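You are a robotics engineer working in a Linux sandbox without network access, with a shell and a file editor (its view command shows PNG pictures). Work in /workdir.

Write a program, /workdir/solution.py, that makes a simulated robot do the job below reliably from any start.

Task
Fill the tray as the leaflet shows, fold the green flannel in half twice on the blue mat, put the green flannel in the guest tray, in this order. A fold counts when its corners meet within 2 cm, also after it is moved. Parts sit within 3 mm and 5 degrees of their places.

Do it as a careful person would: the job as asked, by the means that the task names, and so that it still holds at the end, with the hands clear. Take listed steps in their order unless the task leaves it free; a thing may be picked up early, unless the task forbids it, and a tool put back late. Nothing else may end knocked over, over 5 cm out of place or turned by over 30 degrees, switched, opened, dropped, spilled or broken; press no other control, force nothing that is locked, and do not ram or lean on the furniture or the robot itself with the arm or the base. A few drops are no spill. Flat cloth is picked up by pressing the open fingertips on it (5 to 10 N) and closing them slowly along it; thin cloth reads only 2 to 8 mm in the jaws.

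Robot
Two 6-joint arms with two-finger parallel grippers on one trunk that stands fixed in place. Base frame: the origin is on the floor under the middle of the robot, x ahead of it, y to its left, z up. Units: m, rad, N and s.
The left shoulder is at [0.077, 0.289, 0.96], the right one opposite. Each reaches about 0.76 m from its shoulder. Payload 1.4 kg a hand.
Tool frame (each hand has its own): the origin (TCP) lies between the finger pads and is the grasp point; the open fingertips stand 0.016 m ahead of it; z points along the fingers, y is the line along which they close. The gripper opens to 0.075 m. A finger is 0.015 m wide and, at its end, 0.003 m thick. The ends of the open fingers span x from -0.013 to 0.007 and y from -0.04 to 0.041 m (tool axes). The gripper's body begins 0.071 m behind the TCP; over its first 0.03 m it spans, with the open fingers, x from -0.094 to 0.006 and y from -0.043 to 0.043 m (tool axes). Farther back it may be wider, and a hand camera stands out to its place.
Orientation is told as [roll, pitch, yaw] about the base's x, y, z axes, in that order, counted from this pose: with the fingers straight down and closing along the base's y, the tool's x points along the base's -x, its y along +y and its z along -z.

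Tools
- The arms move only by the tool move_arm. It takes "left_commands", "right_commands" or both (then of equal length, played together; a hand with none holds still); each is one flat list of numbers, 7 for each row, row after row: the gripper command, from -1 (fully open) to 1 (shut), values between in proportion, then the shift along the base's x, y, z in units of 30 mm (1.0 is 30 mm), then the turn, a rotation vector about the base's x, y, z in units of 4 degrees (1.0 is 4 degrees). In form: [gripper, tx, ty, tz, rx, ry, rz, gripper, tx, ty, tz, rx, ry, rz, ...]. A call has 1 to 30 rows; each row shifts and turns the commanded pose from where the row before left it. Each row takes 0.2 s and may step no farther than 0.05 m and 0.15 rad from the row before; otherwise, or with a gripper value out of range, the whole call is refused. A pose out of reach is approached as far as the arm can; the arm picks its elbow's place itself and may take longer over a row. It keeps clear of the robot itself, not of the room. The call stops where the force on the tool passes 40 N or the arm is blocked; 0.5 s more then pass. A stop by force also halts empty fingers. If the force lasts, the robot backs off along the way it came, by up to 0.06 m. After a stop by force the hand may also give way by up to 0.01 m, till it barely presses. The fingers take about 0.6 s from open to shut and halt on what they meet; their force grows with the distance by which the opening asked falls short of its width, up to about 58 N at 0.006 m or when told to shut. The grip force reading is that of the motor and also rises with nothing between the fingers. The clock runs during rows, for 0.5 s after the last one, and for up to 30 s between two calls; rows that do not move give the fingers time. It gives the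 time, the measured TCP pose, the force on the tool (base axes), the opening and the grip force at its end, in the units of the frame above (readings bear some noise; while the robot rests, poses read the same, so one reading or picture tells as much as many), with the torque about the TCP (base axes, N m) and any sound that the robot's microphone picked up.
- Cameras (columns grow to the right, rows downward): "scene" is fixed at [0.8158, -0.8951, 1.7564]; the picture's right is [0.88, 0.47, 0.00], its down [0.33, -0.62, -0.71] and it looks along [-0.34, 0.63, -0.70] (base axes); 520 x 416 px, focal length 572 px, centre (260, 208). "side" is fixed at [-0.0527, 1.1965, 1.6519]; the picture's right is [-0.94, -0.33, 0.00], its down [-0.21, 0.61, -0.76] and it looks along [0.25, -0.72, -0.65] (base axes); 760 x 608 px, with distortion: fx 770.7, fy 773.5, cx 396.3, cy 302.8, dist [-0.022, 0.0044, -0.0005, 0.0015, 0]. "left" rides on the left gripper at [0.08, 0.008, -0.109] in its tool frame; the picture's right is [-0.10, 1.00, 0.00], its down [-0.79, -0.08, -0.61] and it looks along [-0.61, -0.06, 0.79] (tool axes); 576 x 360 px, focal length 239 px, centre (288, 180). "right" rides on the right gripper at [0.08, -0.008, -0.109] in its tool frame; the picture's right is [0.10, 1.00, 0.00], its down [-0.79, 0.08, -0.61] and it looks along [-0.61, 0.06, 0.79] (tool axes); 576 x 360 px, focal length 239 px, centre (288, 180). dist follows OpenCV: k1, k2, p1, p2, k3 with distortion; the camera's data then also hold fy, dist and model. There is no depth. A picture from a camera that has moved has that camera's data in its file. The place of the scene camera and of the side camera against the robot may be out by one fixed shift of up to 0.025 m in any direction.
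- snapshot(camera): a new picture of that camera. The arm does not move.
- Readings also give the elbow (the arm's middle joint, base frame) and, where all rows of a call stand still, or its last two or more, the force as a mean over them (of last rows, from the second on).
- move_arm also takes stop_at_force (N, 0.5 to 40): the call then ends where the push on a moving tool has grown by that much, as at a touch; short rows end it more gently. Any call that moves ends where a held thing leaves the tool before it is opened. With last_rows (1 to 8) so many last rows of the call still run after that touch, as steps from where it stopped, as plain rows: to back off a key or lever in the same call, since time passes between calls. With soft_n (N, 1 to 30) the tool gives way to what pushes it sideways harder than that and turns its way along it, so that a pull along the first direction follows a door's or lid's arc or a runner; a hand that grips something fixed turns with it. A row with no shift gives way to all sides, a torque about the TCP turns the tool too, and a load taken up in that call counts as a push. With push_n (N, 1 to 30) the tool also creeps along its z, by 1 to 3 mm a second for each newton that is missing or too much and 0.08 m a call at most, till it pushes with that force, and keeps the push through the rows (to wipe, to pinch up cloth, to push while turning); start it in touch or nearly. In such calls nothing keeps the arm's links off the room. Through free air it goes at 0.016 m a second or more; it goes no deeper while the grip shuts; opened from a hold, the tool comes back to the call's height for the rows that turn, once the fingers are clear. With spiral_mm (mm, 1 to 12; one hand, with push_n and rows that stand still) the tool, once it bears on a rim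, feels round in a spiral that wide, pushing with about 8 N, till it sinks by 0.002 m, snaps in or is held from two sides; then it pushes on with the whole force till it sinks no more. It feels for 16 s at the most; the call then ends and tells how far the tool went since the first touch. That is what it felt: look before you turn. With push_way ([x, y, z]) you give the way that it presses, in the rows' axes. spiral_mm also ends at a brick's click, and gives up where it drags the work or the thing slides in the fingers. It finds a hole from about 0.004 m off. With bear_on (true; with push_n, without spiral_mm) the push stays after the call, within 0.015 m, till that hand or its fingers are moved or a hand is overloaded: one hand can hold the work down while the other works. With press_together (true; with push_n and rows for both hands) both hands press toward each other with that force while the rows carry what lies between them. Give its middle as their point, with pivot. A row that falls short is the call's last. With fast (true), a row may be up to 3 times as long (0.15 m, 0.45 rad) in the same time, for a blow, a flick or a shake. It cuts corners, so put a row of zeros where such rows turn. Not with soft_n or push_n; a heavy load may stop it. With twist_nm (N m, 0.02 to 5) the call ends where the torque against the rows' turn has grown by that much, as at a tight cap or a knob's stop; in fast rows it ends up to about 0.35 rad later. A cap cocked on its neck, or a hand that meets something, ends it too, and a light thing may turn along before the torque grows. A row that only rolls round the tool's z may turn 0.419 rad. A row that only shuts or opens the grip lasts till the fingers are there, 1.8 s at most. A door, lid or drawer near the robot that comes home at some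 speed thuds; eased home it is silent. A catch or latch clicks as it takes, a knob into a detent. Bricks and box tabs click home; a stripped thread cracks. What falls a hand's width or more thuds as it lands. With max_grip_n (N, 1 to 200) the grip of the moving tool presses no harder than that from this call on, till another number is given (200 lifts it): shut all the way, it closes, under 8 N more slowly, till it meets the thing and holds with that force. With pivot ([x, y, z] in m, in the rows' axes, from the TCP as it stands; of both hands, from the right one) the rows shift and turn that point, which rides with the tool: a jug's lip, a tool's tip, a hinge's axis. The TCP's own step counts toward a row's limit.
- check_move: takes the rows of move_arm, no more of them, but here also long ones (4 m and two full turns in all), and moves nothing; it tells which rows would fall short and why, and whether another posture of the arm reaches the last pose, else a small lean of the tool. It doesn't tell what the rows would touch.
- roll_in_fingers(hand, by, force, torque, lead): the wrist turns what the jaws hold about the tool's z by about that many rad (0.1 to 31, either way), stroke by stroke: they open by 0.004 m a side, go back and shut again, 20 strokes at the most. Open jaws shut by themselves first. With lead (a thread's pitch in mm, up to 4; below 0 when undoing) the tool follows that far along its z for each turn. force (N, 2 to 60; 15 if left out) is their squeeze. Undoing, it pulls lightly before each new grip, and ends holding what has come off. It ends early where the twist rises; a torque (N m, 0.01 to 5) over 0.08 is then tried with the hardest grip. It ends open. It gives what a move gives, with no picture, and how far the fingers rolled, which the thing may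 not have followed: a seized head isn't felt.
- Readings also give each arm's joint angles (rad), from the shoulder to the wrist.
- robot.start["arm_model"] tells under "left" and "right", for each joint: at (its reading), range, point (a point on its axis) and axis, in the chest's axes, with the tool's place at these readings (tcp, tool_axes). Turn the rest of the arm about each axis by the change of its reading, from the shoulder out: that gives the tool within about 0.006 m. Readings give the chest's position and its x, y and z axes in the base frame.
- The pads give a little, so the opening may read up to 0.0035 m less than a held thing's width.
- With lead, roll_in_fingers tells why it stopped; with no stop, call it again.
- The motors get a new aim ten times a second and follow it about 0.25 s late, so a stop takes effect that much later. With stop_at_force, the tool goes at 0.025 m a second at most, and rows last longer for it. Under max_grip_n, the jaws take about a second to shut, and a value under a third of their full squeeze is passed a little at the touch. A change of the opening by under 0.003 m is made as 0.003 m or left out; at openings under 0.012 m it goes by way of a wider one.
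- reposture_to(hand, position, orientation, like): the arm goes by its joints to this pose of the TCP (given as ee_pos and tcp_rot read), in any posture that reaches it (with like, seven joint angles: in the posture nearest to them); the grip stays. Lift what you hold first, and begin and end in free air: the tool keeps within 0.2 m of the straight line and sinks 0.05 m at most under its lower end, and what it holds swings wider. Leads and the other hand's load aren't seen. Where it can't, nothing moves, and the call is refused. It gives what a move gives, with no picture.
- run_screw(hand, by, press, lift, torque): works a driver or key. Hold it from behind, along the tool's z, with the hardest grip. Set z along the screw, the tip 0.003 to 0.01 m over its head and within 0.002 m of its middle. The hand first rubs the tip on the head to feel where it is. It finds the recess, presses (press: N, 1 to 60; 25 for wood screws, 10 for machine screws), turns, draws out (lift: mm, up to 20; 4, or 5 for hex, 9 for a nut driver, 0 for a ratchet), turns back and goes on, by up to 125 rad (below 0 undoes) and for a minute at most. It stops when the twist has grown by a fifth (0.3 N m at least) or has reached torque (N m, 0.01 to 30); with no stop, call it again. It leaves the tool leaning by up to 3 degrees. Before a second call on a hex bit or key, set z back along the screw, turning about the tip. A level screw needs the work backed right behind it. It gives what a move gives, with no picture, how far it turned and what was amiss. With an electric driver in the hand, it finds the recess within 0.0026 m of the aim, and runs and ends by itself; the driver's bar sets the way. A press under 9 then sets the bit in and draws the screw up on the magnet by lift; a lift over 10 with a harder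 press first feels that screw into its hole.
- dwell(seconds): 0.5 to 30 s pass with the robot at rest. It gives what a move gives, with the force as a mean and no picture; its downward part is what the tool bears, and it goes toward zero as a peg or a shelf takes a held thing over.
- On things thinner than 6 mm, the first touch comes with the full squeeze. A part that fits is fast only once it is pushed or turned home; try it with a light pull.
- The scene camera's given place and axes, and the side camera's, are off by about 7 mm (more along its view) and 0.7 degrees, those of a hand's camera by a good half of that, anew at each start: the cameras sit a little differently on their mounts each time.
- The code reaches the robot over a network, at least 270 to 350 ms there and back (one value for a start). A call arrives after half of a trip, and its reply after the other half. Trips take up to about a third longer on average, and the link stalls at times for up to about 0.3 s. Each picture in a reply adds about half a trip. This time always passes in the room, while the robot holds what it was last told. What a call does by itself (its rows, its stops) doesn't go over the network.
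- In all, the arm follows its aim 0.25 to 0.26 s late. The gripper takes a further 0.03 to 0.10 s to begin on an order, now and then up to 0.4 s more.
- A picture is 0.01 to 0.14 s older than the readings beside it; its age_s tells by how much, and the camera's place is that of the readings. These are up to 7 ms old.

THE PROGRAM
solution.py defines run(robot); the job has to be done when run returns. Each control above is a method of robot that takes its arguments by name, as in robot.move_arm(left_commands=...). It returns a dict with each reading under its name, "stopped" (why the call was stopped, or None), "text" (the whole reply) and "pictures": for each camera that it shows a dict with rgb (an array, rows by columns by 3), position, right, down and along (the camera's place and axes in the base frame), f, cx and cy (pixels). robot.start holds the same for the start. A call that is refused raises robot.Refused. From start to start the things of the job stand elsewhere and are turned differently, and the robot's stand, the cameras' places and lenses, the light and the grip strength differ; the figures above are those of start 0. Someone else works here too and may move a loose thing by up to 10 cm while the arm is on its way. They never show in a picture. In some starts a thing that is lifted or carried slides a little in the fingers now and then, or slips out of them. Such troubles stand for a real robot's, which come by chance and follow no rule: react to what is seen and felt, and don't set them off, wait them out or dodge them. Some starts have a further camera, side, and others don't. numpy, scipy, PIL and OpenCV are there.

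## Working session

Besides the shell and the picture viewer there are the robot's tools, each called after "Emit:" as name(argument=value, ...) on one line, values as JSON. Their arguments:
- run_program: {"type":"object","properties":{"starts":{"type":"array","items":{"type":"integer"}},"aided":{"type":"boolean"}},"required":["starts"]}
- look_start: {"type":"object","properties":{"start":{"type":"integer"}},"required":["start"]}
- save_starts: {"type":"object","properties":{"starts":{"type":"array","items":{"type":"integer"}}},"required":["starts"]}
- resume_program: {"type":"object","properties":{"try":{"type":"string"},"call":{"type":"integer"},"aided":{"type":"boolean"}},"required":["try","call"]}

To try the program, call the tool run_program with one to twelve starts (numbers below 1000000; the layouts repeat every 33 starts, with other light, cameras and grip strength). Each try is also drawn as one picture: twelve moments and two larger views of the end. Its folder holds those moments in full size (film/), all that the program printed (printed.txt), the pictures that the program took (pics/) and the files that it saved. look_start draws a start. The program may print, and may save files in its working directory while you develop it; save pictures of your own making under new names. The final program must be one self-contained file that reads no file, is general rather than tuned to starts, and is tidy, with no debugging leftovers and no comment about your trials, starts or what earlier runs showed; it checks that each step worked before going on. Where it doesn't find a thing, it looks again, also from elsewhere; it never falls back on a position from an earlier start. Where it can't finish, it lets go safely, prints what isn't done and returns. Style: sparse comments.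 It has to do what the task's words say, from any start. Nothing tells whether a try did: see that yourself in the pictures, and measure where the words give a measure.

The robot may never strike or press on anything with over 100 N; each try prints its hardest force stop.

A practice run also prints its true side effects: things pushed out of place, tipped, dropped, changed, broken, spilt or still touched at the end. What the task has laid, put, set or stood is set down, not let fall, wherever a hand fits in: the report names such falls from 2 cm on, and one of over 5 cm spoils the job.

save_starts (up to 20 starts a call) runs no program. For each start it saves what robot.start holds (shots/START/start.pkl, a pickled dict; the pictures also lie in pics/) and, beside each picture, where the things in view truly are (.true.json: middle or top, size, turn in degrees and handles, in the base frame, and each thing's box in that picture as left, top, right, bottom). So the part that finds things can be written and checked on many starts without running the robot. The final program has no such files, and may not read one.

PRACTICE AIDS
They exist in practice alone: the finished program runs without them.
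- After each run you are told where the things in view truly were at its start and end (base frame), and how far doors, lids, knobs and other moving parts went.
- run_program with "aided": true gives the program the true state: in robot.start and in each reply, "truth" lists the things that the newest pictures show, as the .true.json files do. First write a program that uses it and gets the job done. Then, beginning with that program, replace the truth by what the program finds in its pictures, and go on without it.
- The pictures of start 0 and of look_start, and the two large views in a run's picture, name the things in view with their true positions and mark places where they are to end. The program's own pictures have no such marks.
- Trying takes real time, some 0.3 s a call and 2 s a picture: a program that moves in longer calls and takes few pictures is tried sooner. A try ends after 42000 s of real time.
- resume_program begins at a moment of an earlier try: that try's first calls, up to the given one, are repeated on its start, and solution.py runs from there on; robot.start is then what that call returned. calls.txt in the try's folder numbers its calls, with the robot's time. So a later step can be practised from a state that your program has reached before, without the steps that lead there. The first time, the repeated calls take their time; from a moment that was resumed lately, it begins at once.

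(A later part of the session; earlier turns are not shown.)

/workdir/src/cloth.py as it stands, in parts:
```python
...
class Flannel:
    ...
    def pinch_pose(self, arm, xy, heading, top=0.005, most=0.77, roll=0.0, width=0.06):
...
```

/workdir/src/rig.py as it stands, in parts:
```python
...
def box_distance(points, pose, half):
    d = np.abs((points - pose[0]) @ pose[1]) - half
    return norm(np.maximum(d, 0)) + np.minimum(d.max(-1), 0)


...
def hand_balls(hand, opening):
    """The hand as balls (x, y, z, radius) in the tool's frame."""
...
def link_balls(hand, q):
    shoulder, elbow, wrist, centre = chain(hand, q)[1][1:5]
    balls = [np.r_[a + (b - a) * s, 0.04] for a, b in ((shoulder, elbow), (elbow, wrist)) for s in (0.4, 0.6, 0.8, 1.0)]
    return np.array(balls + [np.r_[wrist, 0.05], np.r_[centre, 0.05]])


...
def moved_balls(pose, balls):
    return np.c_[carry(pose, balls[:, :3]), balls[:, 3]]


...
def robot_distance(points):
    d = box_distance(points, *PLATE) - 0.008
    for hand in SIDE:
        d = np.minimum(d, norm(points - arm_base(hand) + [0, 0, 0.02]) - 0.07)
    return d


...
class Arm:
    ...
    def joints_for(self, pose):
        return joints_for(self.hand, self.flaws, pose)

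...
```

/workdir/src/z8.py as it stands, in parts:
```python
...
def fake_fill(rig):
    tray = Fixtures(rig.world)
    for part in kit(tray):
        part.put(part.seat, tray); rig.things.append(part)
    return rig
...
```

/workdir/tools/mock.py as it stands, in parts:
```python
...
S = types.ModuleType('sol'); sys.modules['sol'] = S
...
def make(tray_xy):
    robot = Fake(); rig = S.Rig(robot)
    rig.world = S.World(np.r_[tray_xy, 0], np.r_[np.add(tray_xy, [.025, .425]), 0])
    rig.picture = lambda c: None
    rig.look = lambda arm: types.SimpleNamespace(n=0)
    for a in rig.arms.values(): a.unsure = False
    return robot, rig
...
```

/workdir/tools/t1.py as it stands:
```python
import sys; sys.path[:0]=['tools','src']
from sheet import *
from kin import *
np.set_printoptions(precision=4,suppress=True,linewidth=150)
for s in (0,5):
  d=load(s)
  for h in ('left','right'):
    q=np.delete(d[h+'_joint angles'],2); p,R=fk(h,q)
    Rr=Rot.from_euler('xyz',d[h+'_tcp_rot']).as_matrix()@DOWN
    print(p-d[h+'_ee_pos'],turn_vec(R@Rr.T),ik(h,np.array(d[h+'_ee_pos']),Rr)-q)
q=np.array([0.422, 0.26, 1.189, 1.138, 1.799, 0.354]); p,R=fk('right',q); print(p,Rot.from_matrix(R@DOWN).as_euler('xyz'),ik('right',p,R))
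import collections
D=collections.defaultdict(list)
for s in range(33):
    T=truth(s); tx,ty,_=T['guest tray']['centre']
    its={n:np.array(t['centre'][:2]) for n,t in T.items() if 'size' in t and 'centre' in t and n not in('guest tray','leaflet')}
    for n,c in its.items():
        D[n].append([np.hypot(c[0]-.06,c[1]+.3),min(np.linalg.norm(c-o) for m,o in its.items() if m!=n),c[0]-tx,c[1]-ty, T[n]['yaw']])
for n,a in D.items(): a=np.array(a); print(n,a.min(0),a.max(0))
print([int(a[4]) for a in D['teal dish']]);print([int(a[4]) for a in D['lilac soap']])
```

```bash
cd /workdir && cat twin/t4.py twin/t1.py; sed -n 150,230p twin/sim.py; cat tools/seq.py
```

```text
from sim import *
ims, labs = [], []
for arg in sys.argv[1:]:
    tw = Twin(**eval(f'dict({arg})')); f = S.Flannel(tw.rig); out = []
    for k in (0, 1):
        tw.flat(f.station + [.01, .01], turns=k); o = f.survey()
        for n in range(3):
            try:
                f.pick([c for c in o.grips(lambda p: p @ S.TRAIL_WAY if n else p @ [-1, 1])]); tw.film = []; f.draw_to_station(); top = max(tw.film, key=lambda fr: fr[0][:, 2].min()); tw.film = None
                o = f.survey(); out.append('%s/%.0f/h%s' % (mm(np.ptp(o.points @ S.TRAIL_WAY)), o.area / .31 ** 2 * 100, mm(np.ptp(top[0][:, 2]))))
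            except S.Trouble as e: out.append('x'); f.recover(); o = f.survey()
            ims.append(render(tw.frame(), az=np.pi, el=1.5, half=.24, size=260)); labs += [arg]
    print(arg, *out, '%.0f' % time.process_time())
show(ims, 6, os.environ['OUT'], labs)
from sim import *
S.TUNE = dict(xr=0.033, xl=0.033, yr=-0.003, yl=-0.012, y2=0.033, d3=0.065, roll=0.55, z=0.02, open=0.022)
p = eval('dict(%s)' % (sys.argv[1] if len(sys.argv) > 1 else ''))
tw = Twin(**p); f = S.Flannel(tw.rig); ims, labs = [], []
def note(tag, f, *a):
    print(tag, *map(mm, a), 'w', [mm(x.opening) for x in f.rig.arms.values()], 't %.0f sim %.0f cpu %.0f' % (tw.t, tw.simmed, time.process_time()), flush=True)
    ims.append(render(tw.frame())); labs.append(tag)
S.note = note
def rel(tag):
    c = tw.corners(); note(tag, f, c[:, :2] - c[1, :2], c[:, 2] - TABLE)
tw.flat(f.station + [.01, .01])
try:
    f.fold_once(f.survey().near_edge()); rel('F1')
    f.fold_again(f.survey().quad()); rel('F2')
    f.stow(f.survey().quad()); rel('BAY')
except S.Trouble as e: note(str(e), f)
show(ims, 6, os.environ.get('OUT', '/workdir/v/a.png'), labs)
        if X[t, 2].min() < TABLE + .045: cv2.fillConvexPoly(m, np.round((X[t, :2] - o) / .002 * 16).astype(np.int32)[:, ::-1], 1, shift=4)
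    return m, np.zeros(m.shape, bool)
S.cloth_map = cloth_map
def mm(a):
    if isinstance(a, (list, tuple)): return '[' + ' '.join(mm(b) for b in a) + ']'
    if isinstance(a, np.ndarray): return '(' + ','.join(mm(b) for b in a) + ')'
    return '%.0f' % (a * 1000) if isinstance(a, float) else str(a)
S.note = lambda *a: None
def render(frame, centre=None, az=-2.4, el=.6, half=.2, size=330):
    X, H = frame; centre = (X.max(0) + X.min(0)) / 2 if centre is None else np.asarray(centre)
    back = np.array([np.cos(az) * np.cos(el), np.sin(az) * np.cos(el), np.sin(el)]); right = S.unit(np.cross([0, 0, 1], back)); up = np.cross(back, right)
    px = lambda P: np.round((np.stack([(P - centre) @ right, -(P - centre) @ up], -1) / half + 1) * size * 8).astype(np.int32)
    zb = np.full((size, size), -9., np.float32); im = np.full((size, size, 3), (110, 125, 165), np.uint8); yy, xx = np.mgrid[:size, :size]
    def tri(P, col, edge):
        u = px(P) / 16; z = (P - centre) @ back; x0, y0 = np.clip(np.floor(u.min(0)).astype(int), 0, size); x1, y1 = np.clip(np.ceil(u.max(0)).astype(int) + 1, 0, size)
        A = np.c_[u, np.ones(3)]
        if x1 <= x0 or y1 <= y0 or abs(np.linalg.det(A)) < 1e-6: return
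        I = np.linalg.inv(A); w = np.stack([xx[y0:y1, x0:x1], yy[y0:y1, x0:x1], np.ones((y1 - y0, x1 - x0))], -1) @ I; dz = w @ z
        m = (w.min(-1) >= -1e-6) & (dz > zb[y0:y1, x0:x1]); zb[y0:y1, x0:x1][m] = dz[m]
        dist = w / S.norm(I[:2].T); c = np.where((dist.min(-1) < .5)[..., None], np.multiply(col, .75), col)
        for k in edge: c = np.where((dist[..., k] < 1.5)[..., None], (200, 30, 30), c)
        im[y0:y1, x0:x1][m] = c[m]
    for t in TRI:
        n = S.unit(np.cross(X[t[1]] - X[t[0]], X[t[2]] - X[t[0]])); base = (130, 210, 120) if n @ back > 0 else (205, 205, 110)
        edge = [k for k in range(3) if any((IJ[np.delete(t, k)][:, a] == b).all() for a in (0, 1) for b in (0, N - 1))]
        tri(X[t], np.multiply(base, .55 + .45 * abs(n @ S.unit(back + [0.3, 0.2, .8]))), edge)
    for k in (0, 1):
        z = H[8 * k:8 * k + 8]; R = Rot.from_euler('ZXY', z[3:6]).as_matrix() @ S.DOWN
        for side in (-1, 1):
            P = np.array([[-.007, 0, .016], [.006, 0, .016], [.006, 0, -.025], [-.044, 0, -.025]]) + [0, side * z[6], 0]; P = P @ R.T + z[:3]
            tri(P[:3], (50, 50, 50), ()); tri(P[[0, 2, 3]], (50, 50, 50), ())
    for c in CORNERS: cv2.circle(im, tuple(px(X[c]) // 16), 2, (255, 0, 255), -1)
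    return im
def show(ims, cols=6, out='/workdir/v/a.png', labels=None):
    from PIL import Image
    ims = [i.copy() for i in ims]
    for i, l in zip(ims, labels or []): cv2.putText(i, str(l), (4, 14), 0, .45, (255, 255, 255), 1)
    ims += [np.zeros_like(ims[0])] * (-len(ims) % cols)
    Image.fromarray(np.vstack([np.hstack(ims[k:k + cols]) for k in range(0, len(ims), cols)])).save(out)
import sys,re,glob
for f in sorted(glob.glob(f'/workdir/runs/{sys.argv[1]}_start*/say.txt')):
    out=[]
    for l in open(f):
        m=re.match(r'\[(\d+) (\d+)s\] (.*)',l)
        if not m: continue
        n,t,b=m.groups()
        if b.startswith('kite'): out.append('k'+b.split()[1])
        elif b.startswith('corner taken'): out.append('R'+re.search(r'w([\d.]+)',b).group(1))
        elif b.startswith('trailed'): out.append(('+' if 'True' in b.split()[1] else '-')+b.split()[2][:2])
        elif b.startswith('SURVEY'): out.append(f'S{n}'+('' if 'None' in b.split()[1] else '*'))
        elif b.startswith('TROUBLE'): out.append('!'+'_'.join(b.split('[')[0].split()[2:7]))
        elif b.startswith('F1 '): out.append('F1')
        elif b.startswith('F2 T'): out.append('F2')
        elif b.startswith('BAY T'): out.append('BAY')
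        elif b.startswith('reopening'): out.append('reopen')
    print(f.split('/')[-2][4:],' '.join(out))
```

```bash
cd /workdir && sed -n 48,53p runs/041_start8/calls.txt | cut -c1-200; grep -E "^\[(4[0-9]|5[0-2]) " runs/041_start8/say.txt | cut -c1-250; grep -E "^\[(7[0-9]|8[0-1]) " runs/041_start11/say.txt | cut -c1-250; grep -h "robot's body" runs/0[234]*/say.txt | cut -c1-220 | head; sed -n 1,135p src/cam.py | grep -v '^$' | head -120
```

```text
48 110.8 s move_arm
49 112.7 s move_arm
50 114.0 s move_arm
51 117.1 s move_arm
52 118.2 s move_arm
53 120.1 s move_arm
[47 104s] kite 383 472 | T ((425,467,10),(444,552,3),(420,283,3),(264,203,19)) open 0.45
[50 114s] STOP None ["right hand out of reach, approached as far as the arm can: row 2 (row 2: the arm would meet the robot's body; short by 0.008 m and 0.0 rad)"] {}
[52 118s] STOP None ["right hand out of reach, approached as far as the arm can: row 1 (row 1: the arm would meet the robot's body; short by 0.008 m and 0.0 rad)"] {'right': array([0.296, 0.201, 0.763])}
[52 118s] TROUBLE the flannel is not in the fingers [spread fetch_corner take pinch] | T ((425,467,10),(444,552,3),(420,283,3),(264,203,19)) open 0.45
[72 186s] trailed True 646 | T ((323,313,3),(441,608,8),(487,468,8),(498,267,154)) open 0.57 | r 3 (19,-11,36) w7.0
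[75 194s] STOP None ['right hand out of reach, approached as far as the arm can: row 4 (row 4: the arm would meet the other arm; short by 0.01 m and 0.0 rad)'] {}
[81 207s] SURVEY [(28,69) (151,364)] 616 | T ((323,313,3),(446,606,8),(485,466,8),(387,244,20)) open 0.58
[81 207s] TROUBLE the right hand cannot pinch the flannel where it lies [one_round fold_once take_near_corners hover] | T ((323,313,3),(446,606,8),(485,466,8),(387,244,20)) open 0.58
[93 261s] STOP None ["right hand out of reach, approached as far as the arm can: row 5 (row 5: the arm would meet the robot's body; short by 0.007 m and 0.0 rad)"]
[92 242s] STOP None ["right hand out of reach, approached as far as the arm can: row 4 (row 4: the arm would meet the robot's body; short by 0.006 m and 0.0 rad)"]
[108 319s] STOP None ["right hand out of reach, approached as far as the arm can: row 4 (row 4: the arm would meet the robot's body; short by 0.003 m and 0.0 rad)"]
[452 1157s] STOP None ["left hand out of reach, approached as far as the arm can: row 2 (row 2: the arm would meet the robot's body; short by 0.003 m and 0.0 rad)"] {'left': array([0.29 , 0.216, 0.744])}
[132 385s] STOP None ["right hand out of reach, approached as far as the arm can: row 4 (row 4: the arm would meet the robot's body; short by 0.008 m and 0.0 rad)"] {}
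[50 114s] STOP None ["right hand out of reach, approached as far as the arm can: row 2 (row 2: the arm would meet the robot's body; short by 0.008 m and 0.0 rad)"] {}
[52 118s] STOP None ["right hand out of reach, approached as far as the arm can: row 1 (row 1: the arm would meet the robot's body; short by 0.008 m and 0.0 rad)"] {'right': array([0.296, 0.201, 0.763])}
# ---------------------------------------------------------------- pictures
def sample(image, uv):
    flat = np.clip(uv, -9e3, 9e3).astype(np.float32).reshape(-1, 2)
    grid = np.resize(flat, (len(flat) // 1024 + 1, 1024, 2))
    out = cv2.remap(image, grid, None, cv2.INTER_LINEAR, borderMode=cv2.BORDER_REPLICATE)
    return out.reshape(-1, *image.shape[2:])[:len(flat)].reshape(uv.shape[:-1] + image.shape[2:])
def slopes(image, blur):
    soft = cv2.GaussianBlur(image, (0, 0), blur)
    return np.dstack([cv2.Sobel(soft, -1, 1, 0), cv2.Sobel(soft, -1, 0, 1)]) / 8
def across(image, uv, normals, reach):
    """Profiles of an image across edge points, in quarter pixels, and their offsets."""
    offsets = np.arange(-reach - 1.5, reach + 1.51, 0.25)
    along = normals[:, ::-1] * [1, -1]
    line = uv[:, None] + offsets[:, None] * normals[:, None]
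    return sum(sample(image, line + k * along[:, None]) for k in (-1, 0, 1)) / 3, offsets
def rises(profiles):
    return 4 * ndimage.gaussian_filter1d(profiles, 2.5, axis=1, order=1)
def peaks(strength, offsets):
    """Where along each profile the strength peaks, and how high; 0 if it does so at an end."""
    strength, offsets = strength[:, 5:-5], offsets[5:-5]
    best = strength.argmax(1)
    i = np.clip(best, 1, len(offsets) - 2)
    a, b, c = (strength[np.arange(len(i)), i + k] for k in (-1, 0, 1))
    return offsets[i] + 0.125 * np.clip((a - c) / np.minimum(a - 2 * b + c, -1e-9), -1, 1), b * (best == i)
class View:
    def __init__(self, picture):
        self.rgb = np.ascontiguousarray(picture['rgb'], np.uint8)
        self.focal = np.array([picture['f'], picture.get('fy', picture['f'])], float)
        self.centre = np.array([picture['cx'], picture['cy']], float) - 0.5
        if np.any(picture.get('dist', 0)):
            K = np.vstack([np.c_[np.diag(self.focal), self.centre], UP])
            self.rgb = cv2.undistort(self.rgb, K, np.array(picture['dist'], float))
        axes = np.array([picture['right'], picture['down'], picture['along']]).T
        self.given = self.pose = np.array(picture['position'], float), Rot.from_matrix(axes).as_matrix()
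        self.colour = self.rgb.astype(np.float32) + 4
        self.light = self.colour[..., 0] + self.colour[..., 1]
        self.blue = (self.colour[..., 2] - self.colour[..., 0]) / (1.5 * np.percentile(self.colour[::4, ::4], 75))
        self.free = np.ones(self.rgb.shape[:2], np.uint8)
        self.hues, self.maps = None, {}
    def lens(self):
        """A copy without the pixels."""
        bare = copy.copy(self)
        bare.rgb = bare.colour = bare.light = bare.blue = bare.free = bare.hues = bare.maps = None
        return bare
    def local(self, points, pose=None):
        p, R = pose or self.pose
        return (np.asarray(points) - p) @ R
    def project(self, points, pose=None):
        c = self.local(points, pose)
        return c[..., :2] / np.maximum(c[..., 2:], 1e-3) * self.focal + self.centre
    def rays(self, uv):
        xy = (np.asarray(uv, float) - self.centre) / self.focal
        return np.concatenate([xy, np.ones_like(xy[..., :1])], -1) @ self.pose[1].T
    def on_plane(self, uv, z):
        d = self.rays(uv)
        return self.pose[0] + d * ((z - self.pose[0][2]) / np.minimum(d[..., 2:], -1e-6))
    def sees(self, uv, border=3):
        h, w = self.free.shape
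        u, v = np.moveaxis(np.round(np.clip(uv, -9e3, 9e3)).astype(int), -1, 0)
        inside = (u >= border) & (u < w - border) & (v >= border) & (v < h - border)
        return inside & (self.free[np.clip(v, 0, h - 1), np.clip(u, 0, w - 1)] > 0)
    def normals(self, points, tangents, pose=None):
        t = unit(self.project(points + 1e-4 * tangents, pose) - self.project(points, pose))
        return t[:, ::-1] * [-1, 1]
    def pull(self, points, normals, pose=None):
        """How far points move along their picture normals per metre that they move in the room."""
        c = self.local(points, pose)
        n = normals * self.focal / c[:, 2:]
        return np.c_[n, -(n * c[:, :2]).sum(1) / c[:, 2]] @ (pose or self.pose)[1].T
    def hull(self, points, pose=None, grow=0):
        mask = np.zeros_like(self.free)
        corners = cv2.convexHull(np.round(np.clip(self.project(points, pose), -3e3, 3e3) * 8).astype(np.int32))
        cv2.fillConvexPoly(mask, corners, 1, shift=3)
        if grow:
            cv2.polylines(mask, [corners], True, 1, 2 * grow, shift=3)
        return mask > 0
    def mask_gripper(self, mount, opening):
        for side in (-1, 1):
            slices = finger_corners(opening, side)
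            for pair in zip(slices, slices[1:]):
                self.free[self.hull(np.vstack(pair), mount, 2)] = 0
        body = list(itertools.product((-0.095, 0.008), (-0.046, 0.046), (-0.058, -0.1)))
        self.free[self.hull(body, mount, 2)] = 0
# Edges of the open fingers as their camera sees them, in mm in the tool's frame.
FINGER_EDGES = np.array([
    [5.1, -39.8, 15.8, 5.1, -44.5, -10.8], [5.3, -44.2, -10.9, 5.6, -59.4, -47.8], [-6.5, -37.2, 15.4, 2.3, -37.5, 16.2],
    [-44.7, -38.8, -27.8, -4.9, -36.7, 16.7], [5.5, 38.6, 15.9, -3.7, 38.1, 14.7], [-5.2, 37.6, 15.8, -52.6, 40.5, -37.2],
    [5.1, 45.7, -11.1, 5.0, 41.0, 15.7], [5.5, 62.8, -53.2, 5.3, 45.4, -11.2], [5.2, -38.4, 15.1, 7.1, -40.3, 14.1],
    [5.8, 41.1, 15.3, 4.3, 38.4, 15.7], [11.9, -56.3, -55.6, 3.6, -61.8, -67.6], [7.7, 61.3, -60.0, 7.5, 61.1, -53.9]]) / 1000
def fit_mount(views, mount):
    """The camera's true pose in the tool's frame, from the outline of the open fingers."""
    view, image = views[0], np.mean([v.light for v in views], 0)
    spans = [(e[:3], e[3:], np.linspace(0.15, 0.85, max(3, int(norm(e[3:] - e[:3]) / 0.003)))) for e in FINGER_EDGES]
    points = np.vstack([a + shares[:, None] * (b - a) for a, b, shares in spans])
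    normals = view.normals(points, np.vstack([np.tile(unit(b - a), (len(shares), 1)) for a, b, shares in spans]), mount)
    shifts = np.array(list(itertools.product(np.arange(-0.011, 0.0111, 0.001), repeat=3)))
    slope = sample(slopes(np.sqrt(image), 2), view.project(points[::2] - shifts[:, None], mount))
    twist = np.r_[shifts[np.clip((slope * normals[::2]).sum(-1), -0.15, 0.35).sum(1).argmax()], 0, 0, 0]
    prior = np.diag(0.2 / np.repeat([0.004, 0.004], 3) ** 2)
    for reach in (4, 4, 3, 3, 2, 2, 2):
        pose = nudged(mount, twist)
        profiles, offsets = across(image, view.project(points, pose), normals, reach)
        miss, strength = peaks(rises(profiles), offsets)
        weight = (strength > 10) / (1 + (miss / (0.2 * reach)) ** 2)
        pull = view.pull(points, normals, pose)
        J = -np.c_[pull, cross(points - pose[0], pull)]
        twist = twist + np.linalg.solve(J.T * weight @ J + prior, J.T @ (weight * miss) - prior @ twist)
    return nudged(mount, twist)
```

```bash
cd /workdir/tools && cat > m3.py <<'E'
from mock import *
robot, rig = make((.405, .1)); S.fake_fill(rig); f = S.Flannel(rig); print(f.station, f.mat_corner); f.mat_corner[1]=.1; rig.world.x[-2]=-.05
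R, L = f.right, f.left
for xy in ((.285,.21),(.27,.2),(.3,.26)):
  for h in np.arange(.1,2.3,.2):
    p = f.pinch_pose(R, np.array(xy), h)
    if not p: continue
    q = R.joints_for(p); links = S.link_balls('right', q); hand = S.moved_balls(p, S.hand_balls('right', .058))
    print(xy, '%.1f lean %.2f' % (h, np.arccos(-p[1][2,2])), 'hand %.3f' % (S.robot_distance(hand[:, :3]) - hand[:, 3]).min(), 'links', (S.box_distance(links[-6:, :3], *S.PLATE) - links[-6:, 3]).round(3))
E
python3 m3.py
```

```text
[0.295 0.257] [0.22  0.245]
(0.285, 0.21) 0.9 lean 0.35 hand 0.022 links [0.112 0.105 0.102 0.102 0.092 0.06 ]
(0.285, 0.21) 1.1 lean 0.35 hand 0.045 links [0.114 0.107 0.104 0.105 0.095 0.065]
(0.285, 0.21) 1.3 lean 0.35 hand 0.062 links [0.114 0.109 0.107 0.108 0.098 0.07 ]
(0.285, 0.21) 1.5 lean 0.35 hand 0.068 links [0.114 0.11  0.109 0.113 0.103 0.075]
(0.285, 0.21) 1.7 lean 0.35 hand 0.062 links [0.112 0.11  0.112 0.118 0.108 0.081]
(0.285, 0.21) 1.9 lean 0.35 hand 0.054 links [0.109 0.11  0.115 0.123 0.113 0.086]
(0.285, 0.21) 2.1 lean 0.35 hand 0.047 links [0.102 0.108 0.117 0.129 0.119 0.091]
(0.27, 0.2) 0.9 lean 0.35 hand 0.007 links [0.12  0.107 0.098 0.093 0.083 0.046]
(0.27, 0.2) 1.1 lean 0.35 hand 0.030 links [0.121 0.109 0.1   0.095 0.085 0.051]
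(0.27, 0.2) 1.3 lean 0.35 hand 0.047 links [0.122 0.11  0.102 0.098 0.088 0.056]
(0.27, 0.2) 1.5 lean 0.35 hand 0.053 links [0.122 0.111 0.105 0.102 0.092 0.061]
(0.27, 0.2) 1.7 lean 0.35 hand 0.047 links [0.12  0.112 0.107 0.107 0.097 0.066]
(0.27, 0.2) 1.9 lean 0.35 hand 0.039 links [0.118 0.112 0.11  0.112 0.102 0.071]
(0.27, 0.2) 2.1 lean 0.35 hand 0.032 links [0.114 0.111 0.113 0.118 0.108 0.076]
(0.3, 0.26) 0.3 lean 0.68 hand 0.015 links [0.071 0.066 0.062 0.06  0.05  0.008]
(0.3, 0.26) 0.7 lean 0.50 hand 0.013 links [0.081 0.081 0.084 0.089 0.079 0.049]
(0.3, 0.26) 0.9 lean 0.48 hand 0.033 links [0.085 0.086 0.09  0.096 0.086 0.06 ]
(0.3, 0.26) 1.1 lean 0.45 hand 0.057 links [0.084 0.088 0.095 0.104 0.094 0.071]
(0.3, 0.26) 1.5 lean 0.48 hand 0.082 links [0.091 0.096 0.104 0.115 0.105 0.087]
(0.3, 0.26) 1.7 lean 0.50 hand 0.079 links [0.091 0.099 0.11  0.123 0.113 0.097]
(0.3, 0.26) 1.9 lean 0.58 hand 0.076 links [0.097 0.106 0.118 0.133 0.123 0.111]
(0.3, 0.26) 2.1 lean 0.70 hand 0.080 links [0.101 0.114 0.13  0.148 0.138 0.134]
```

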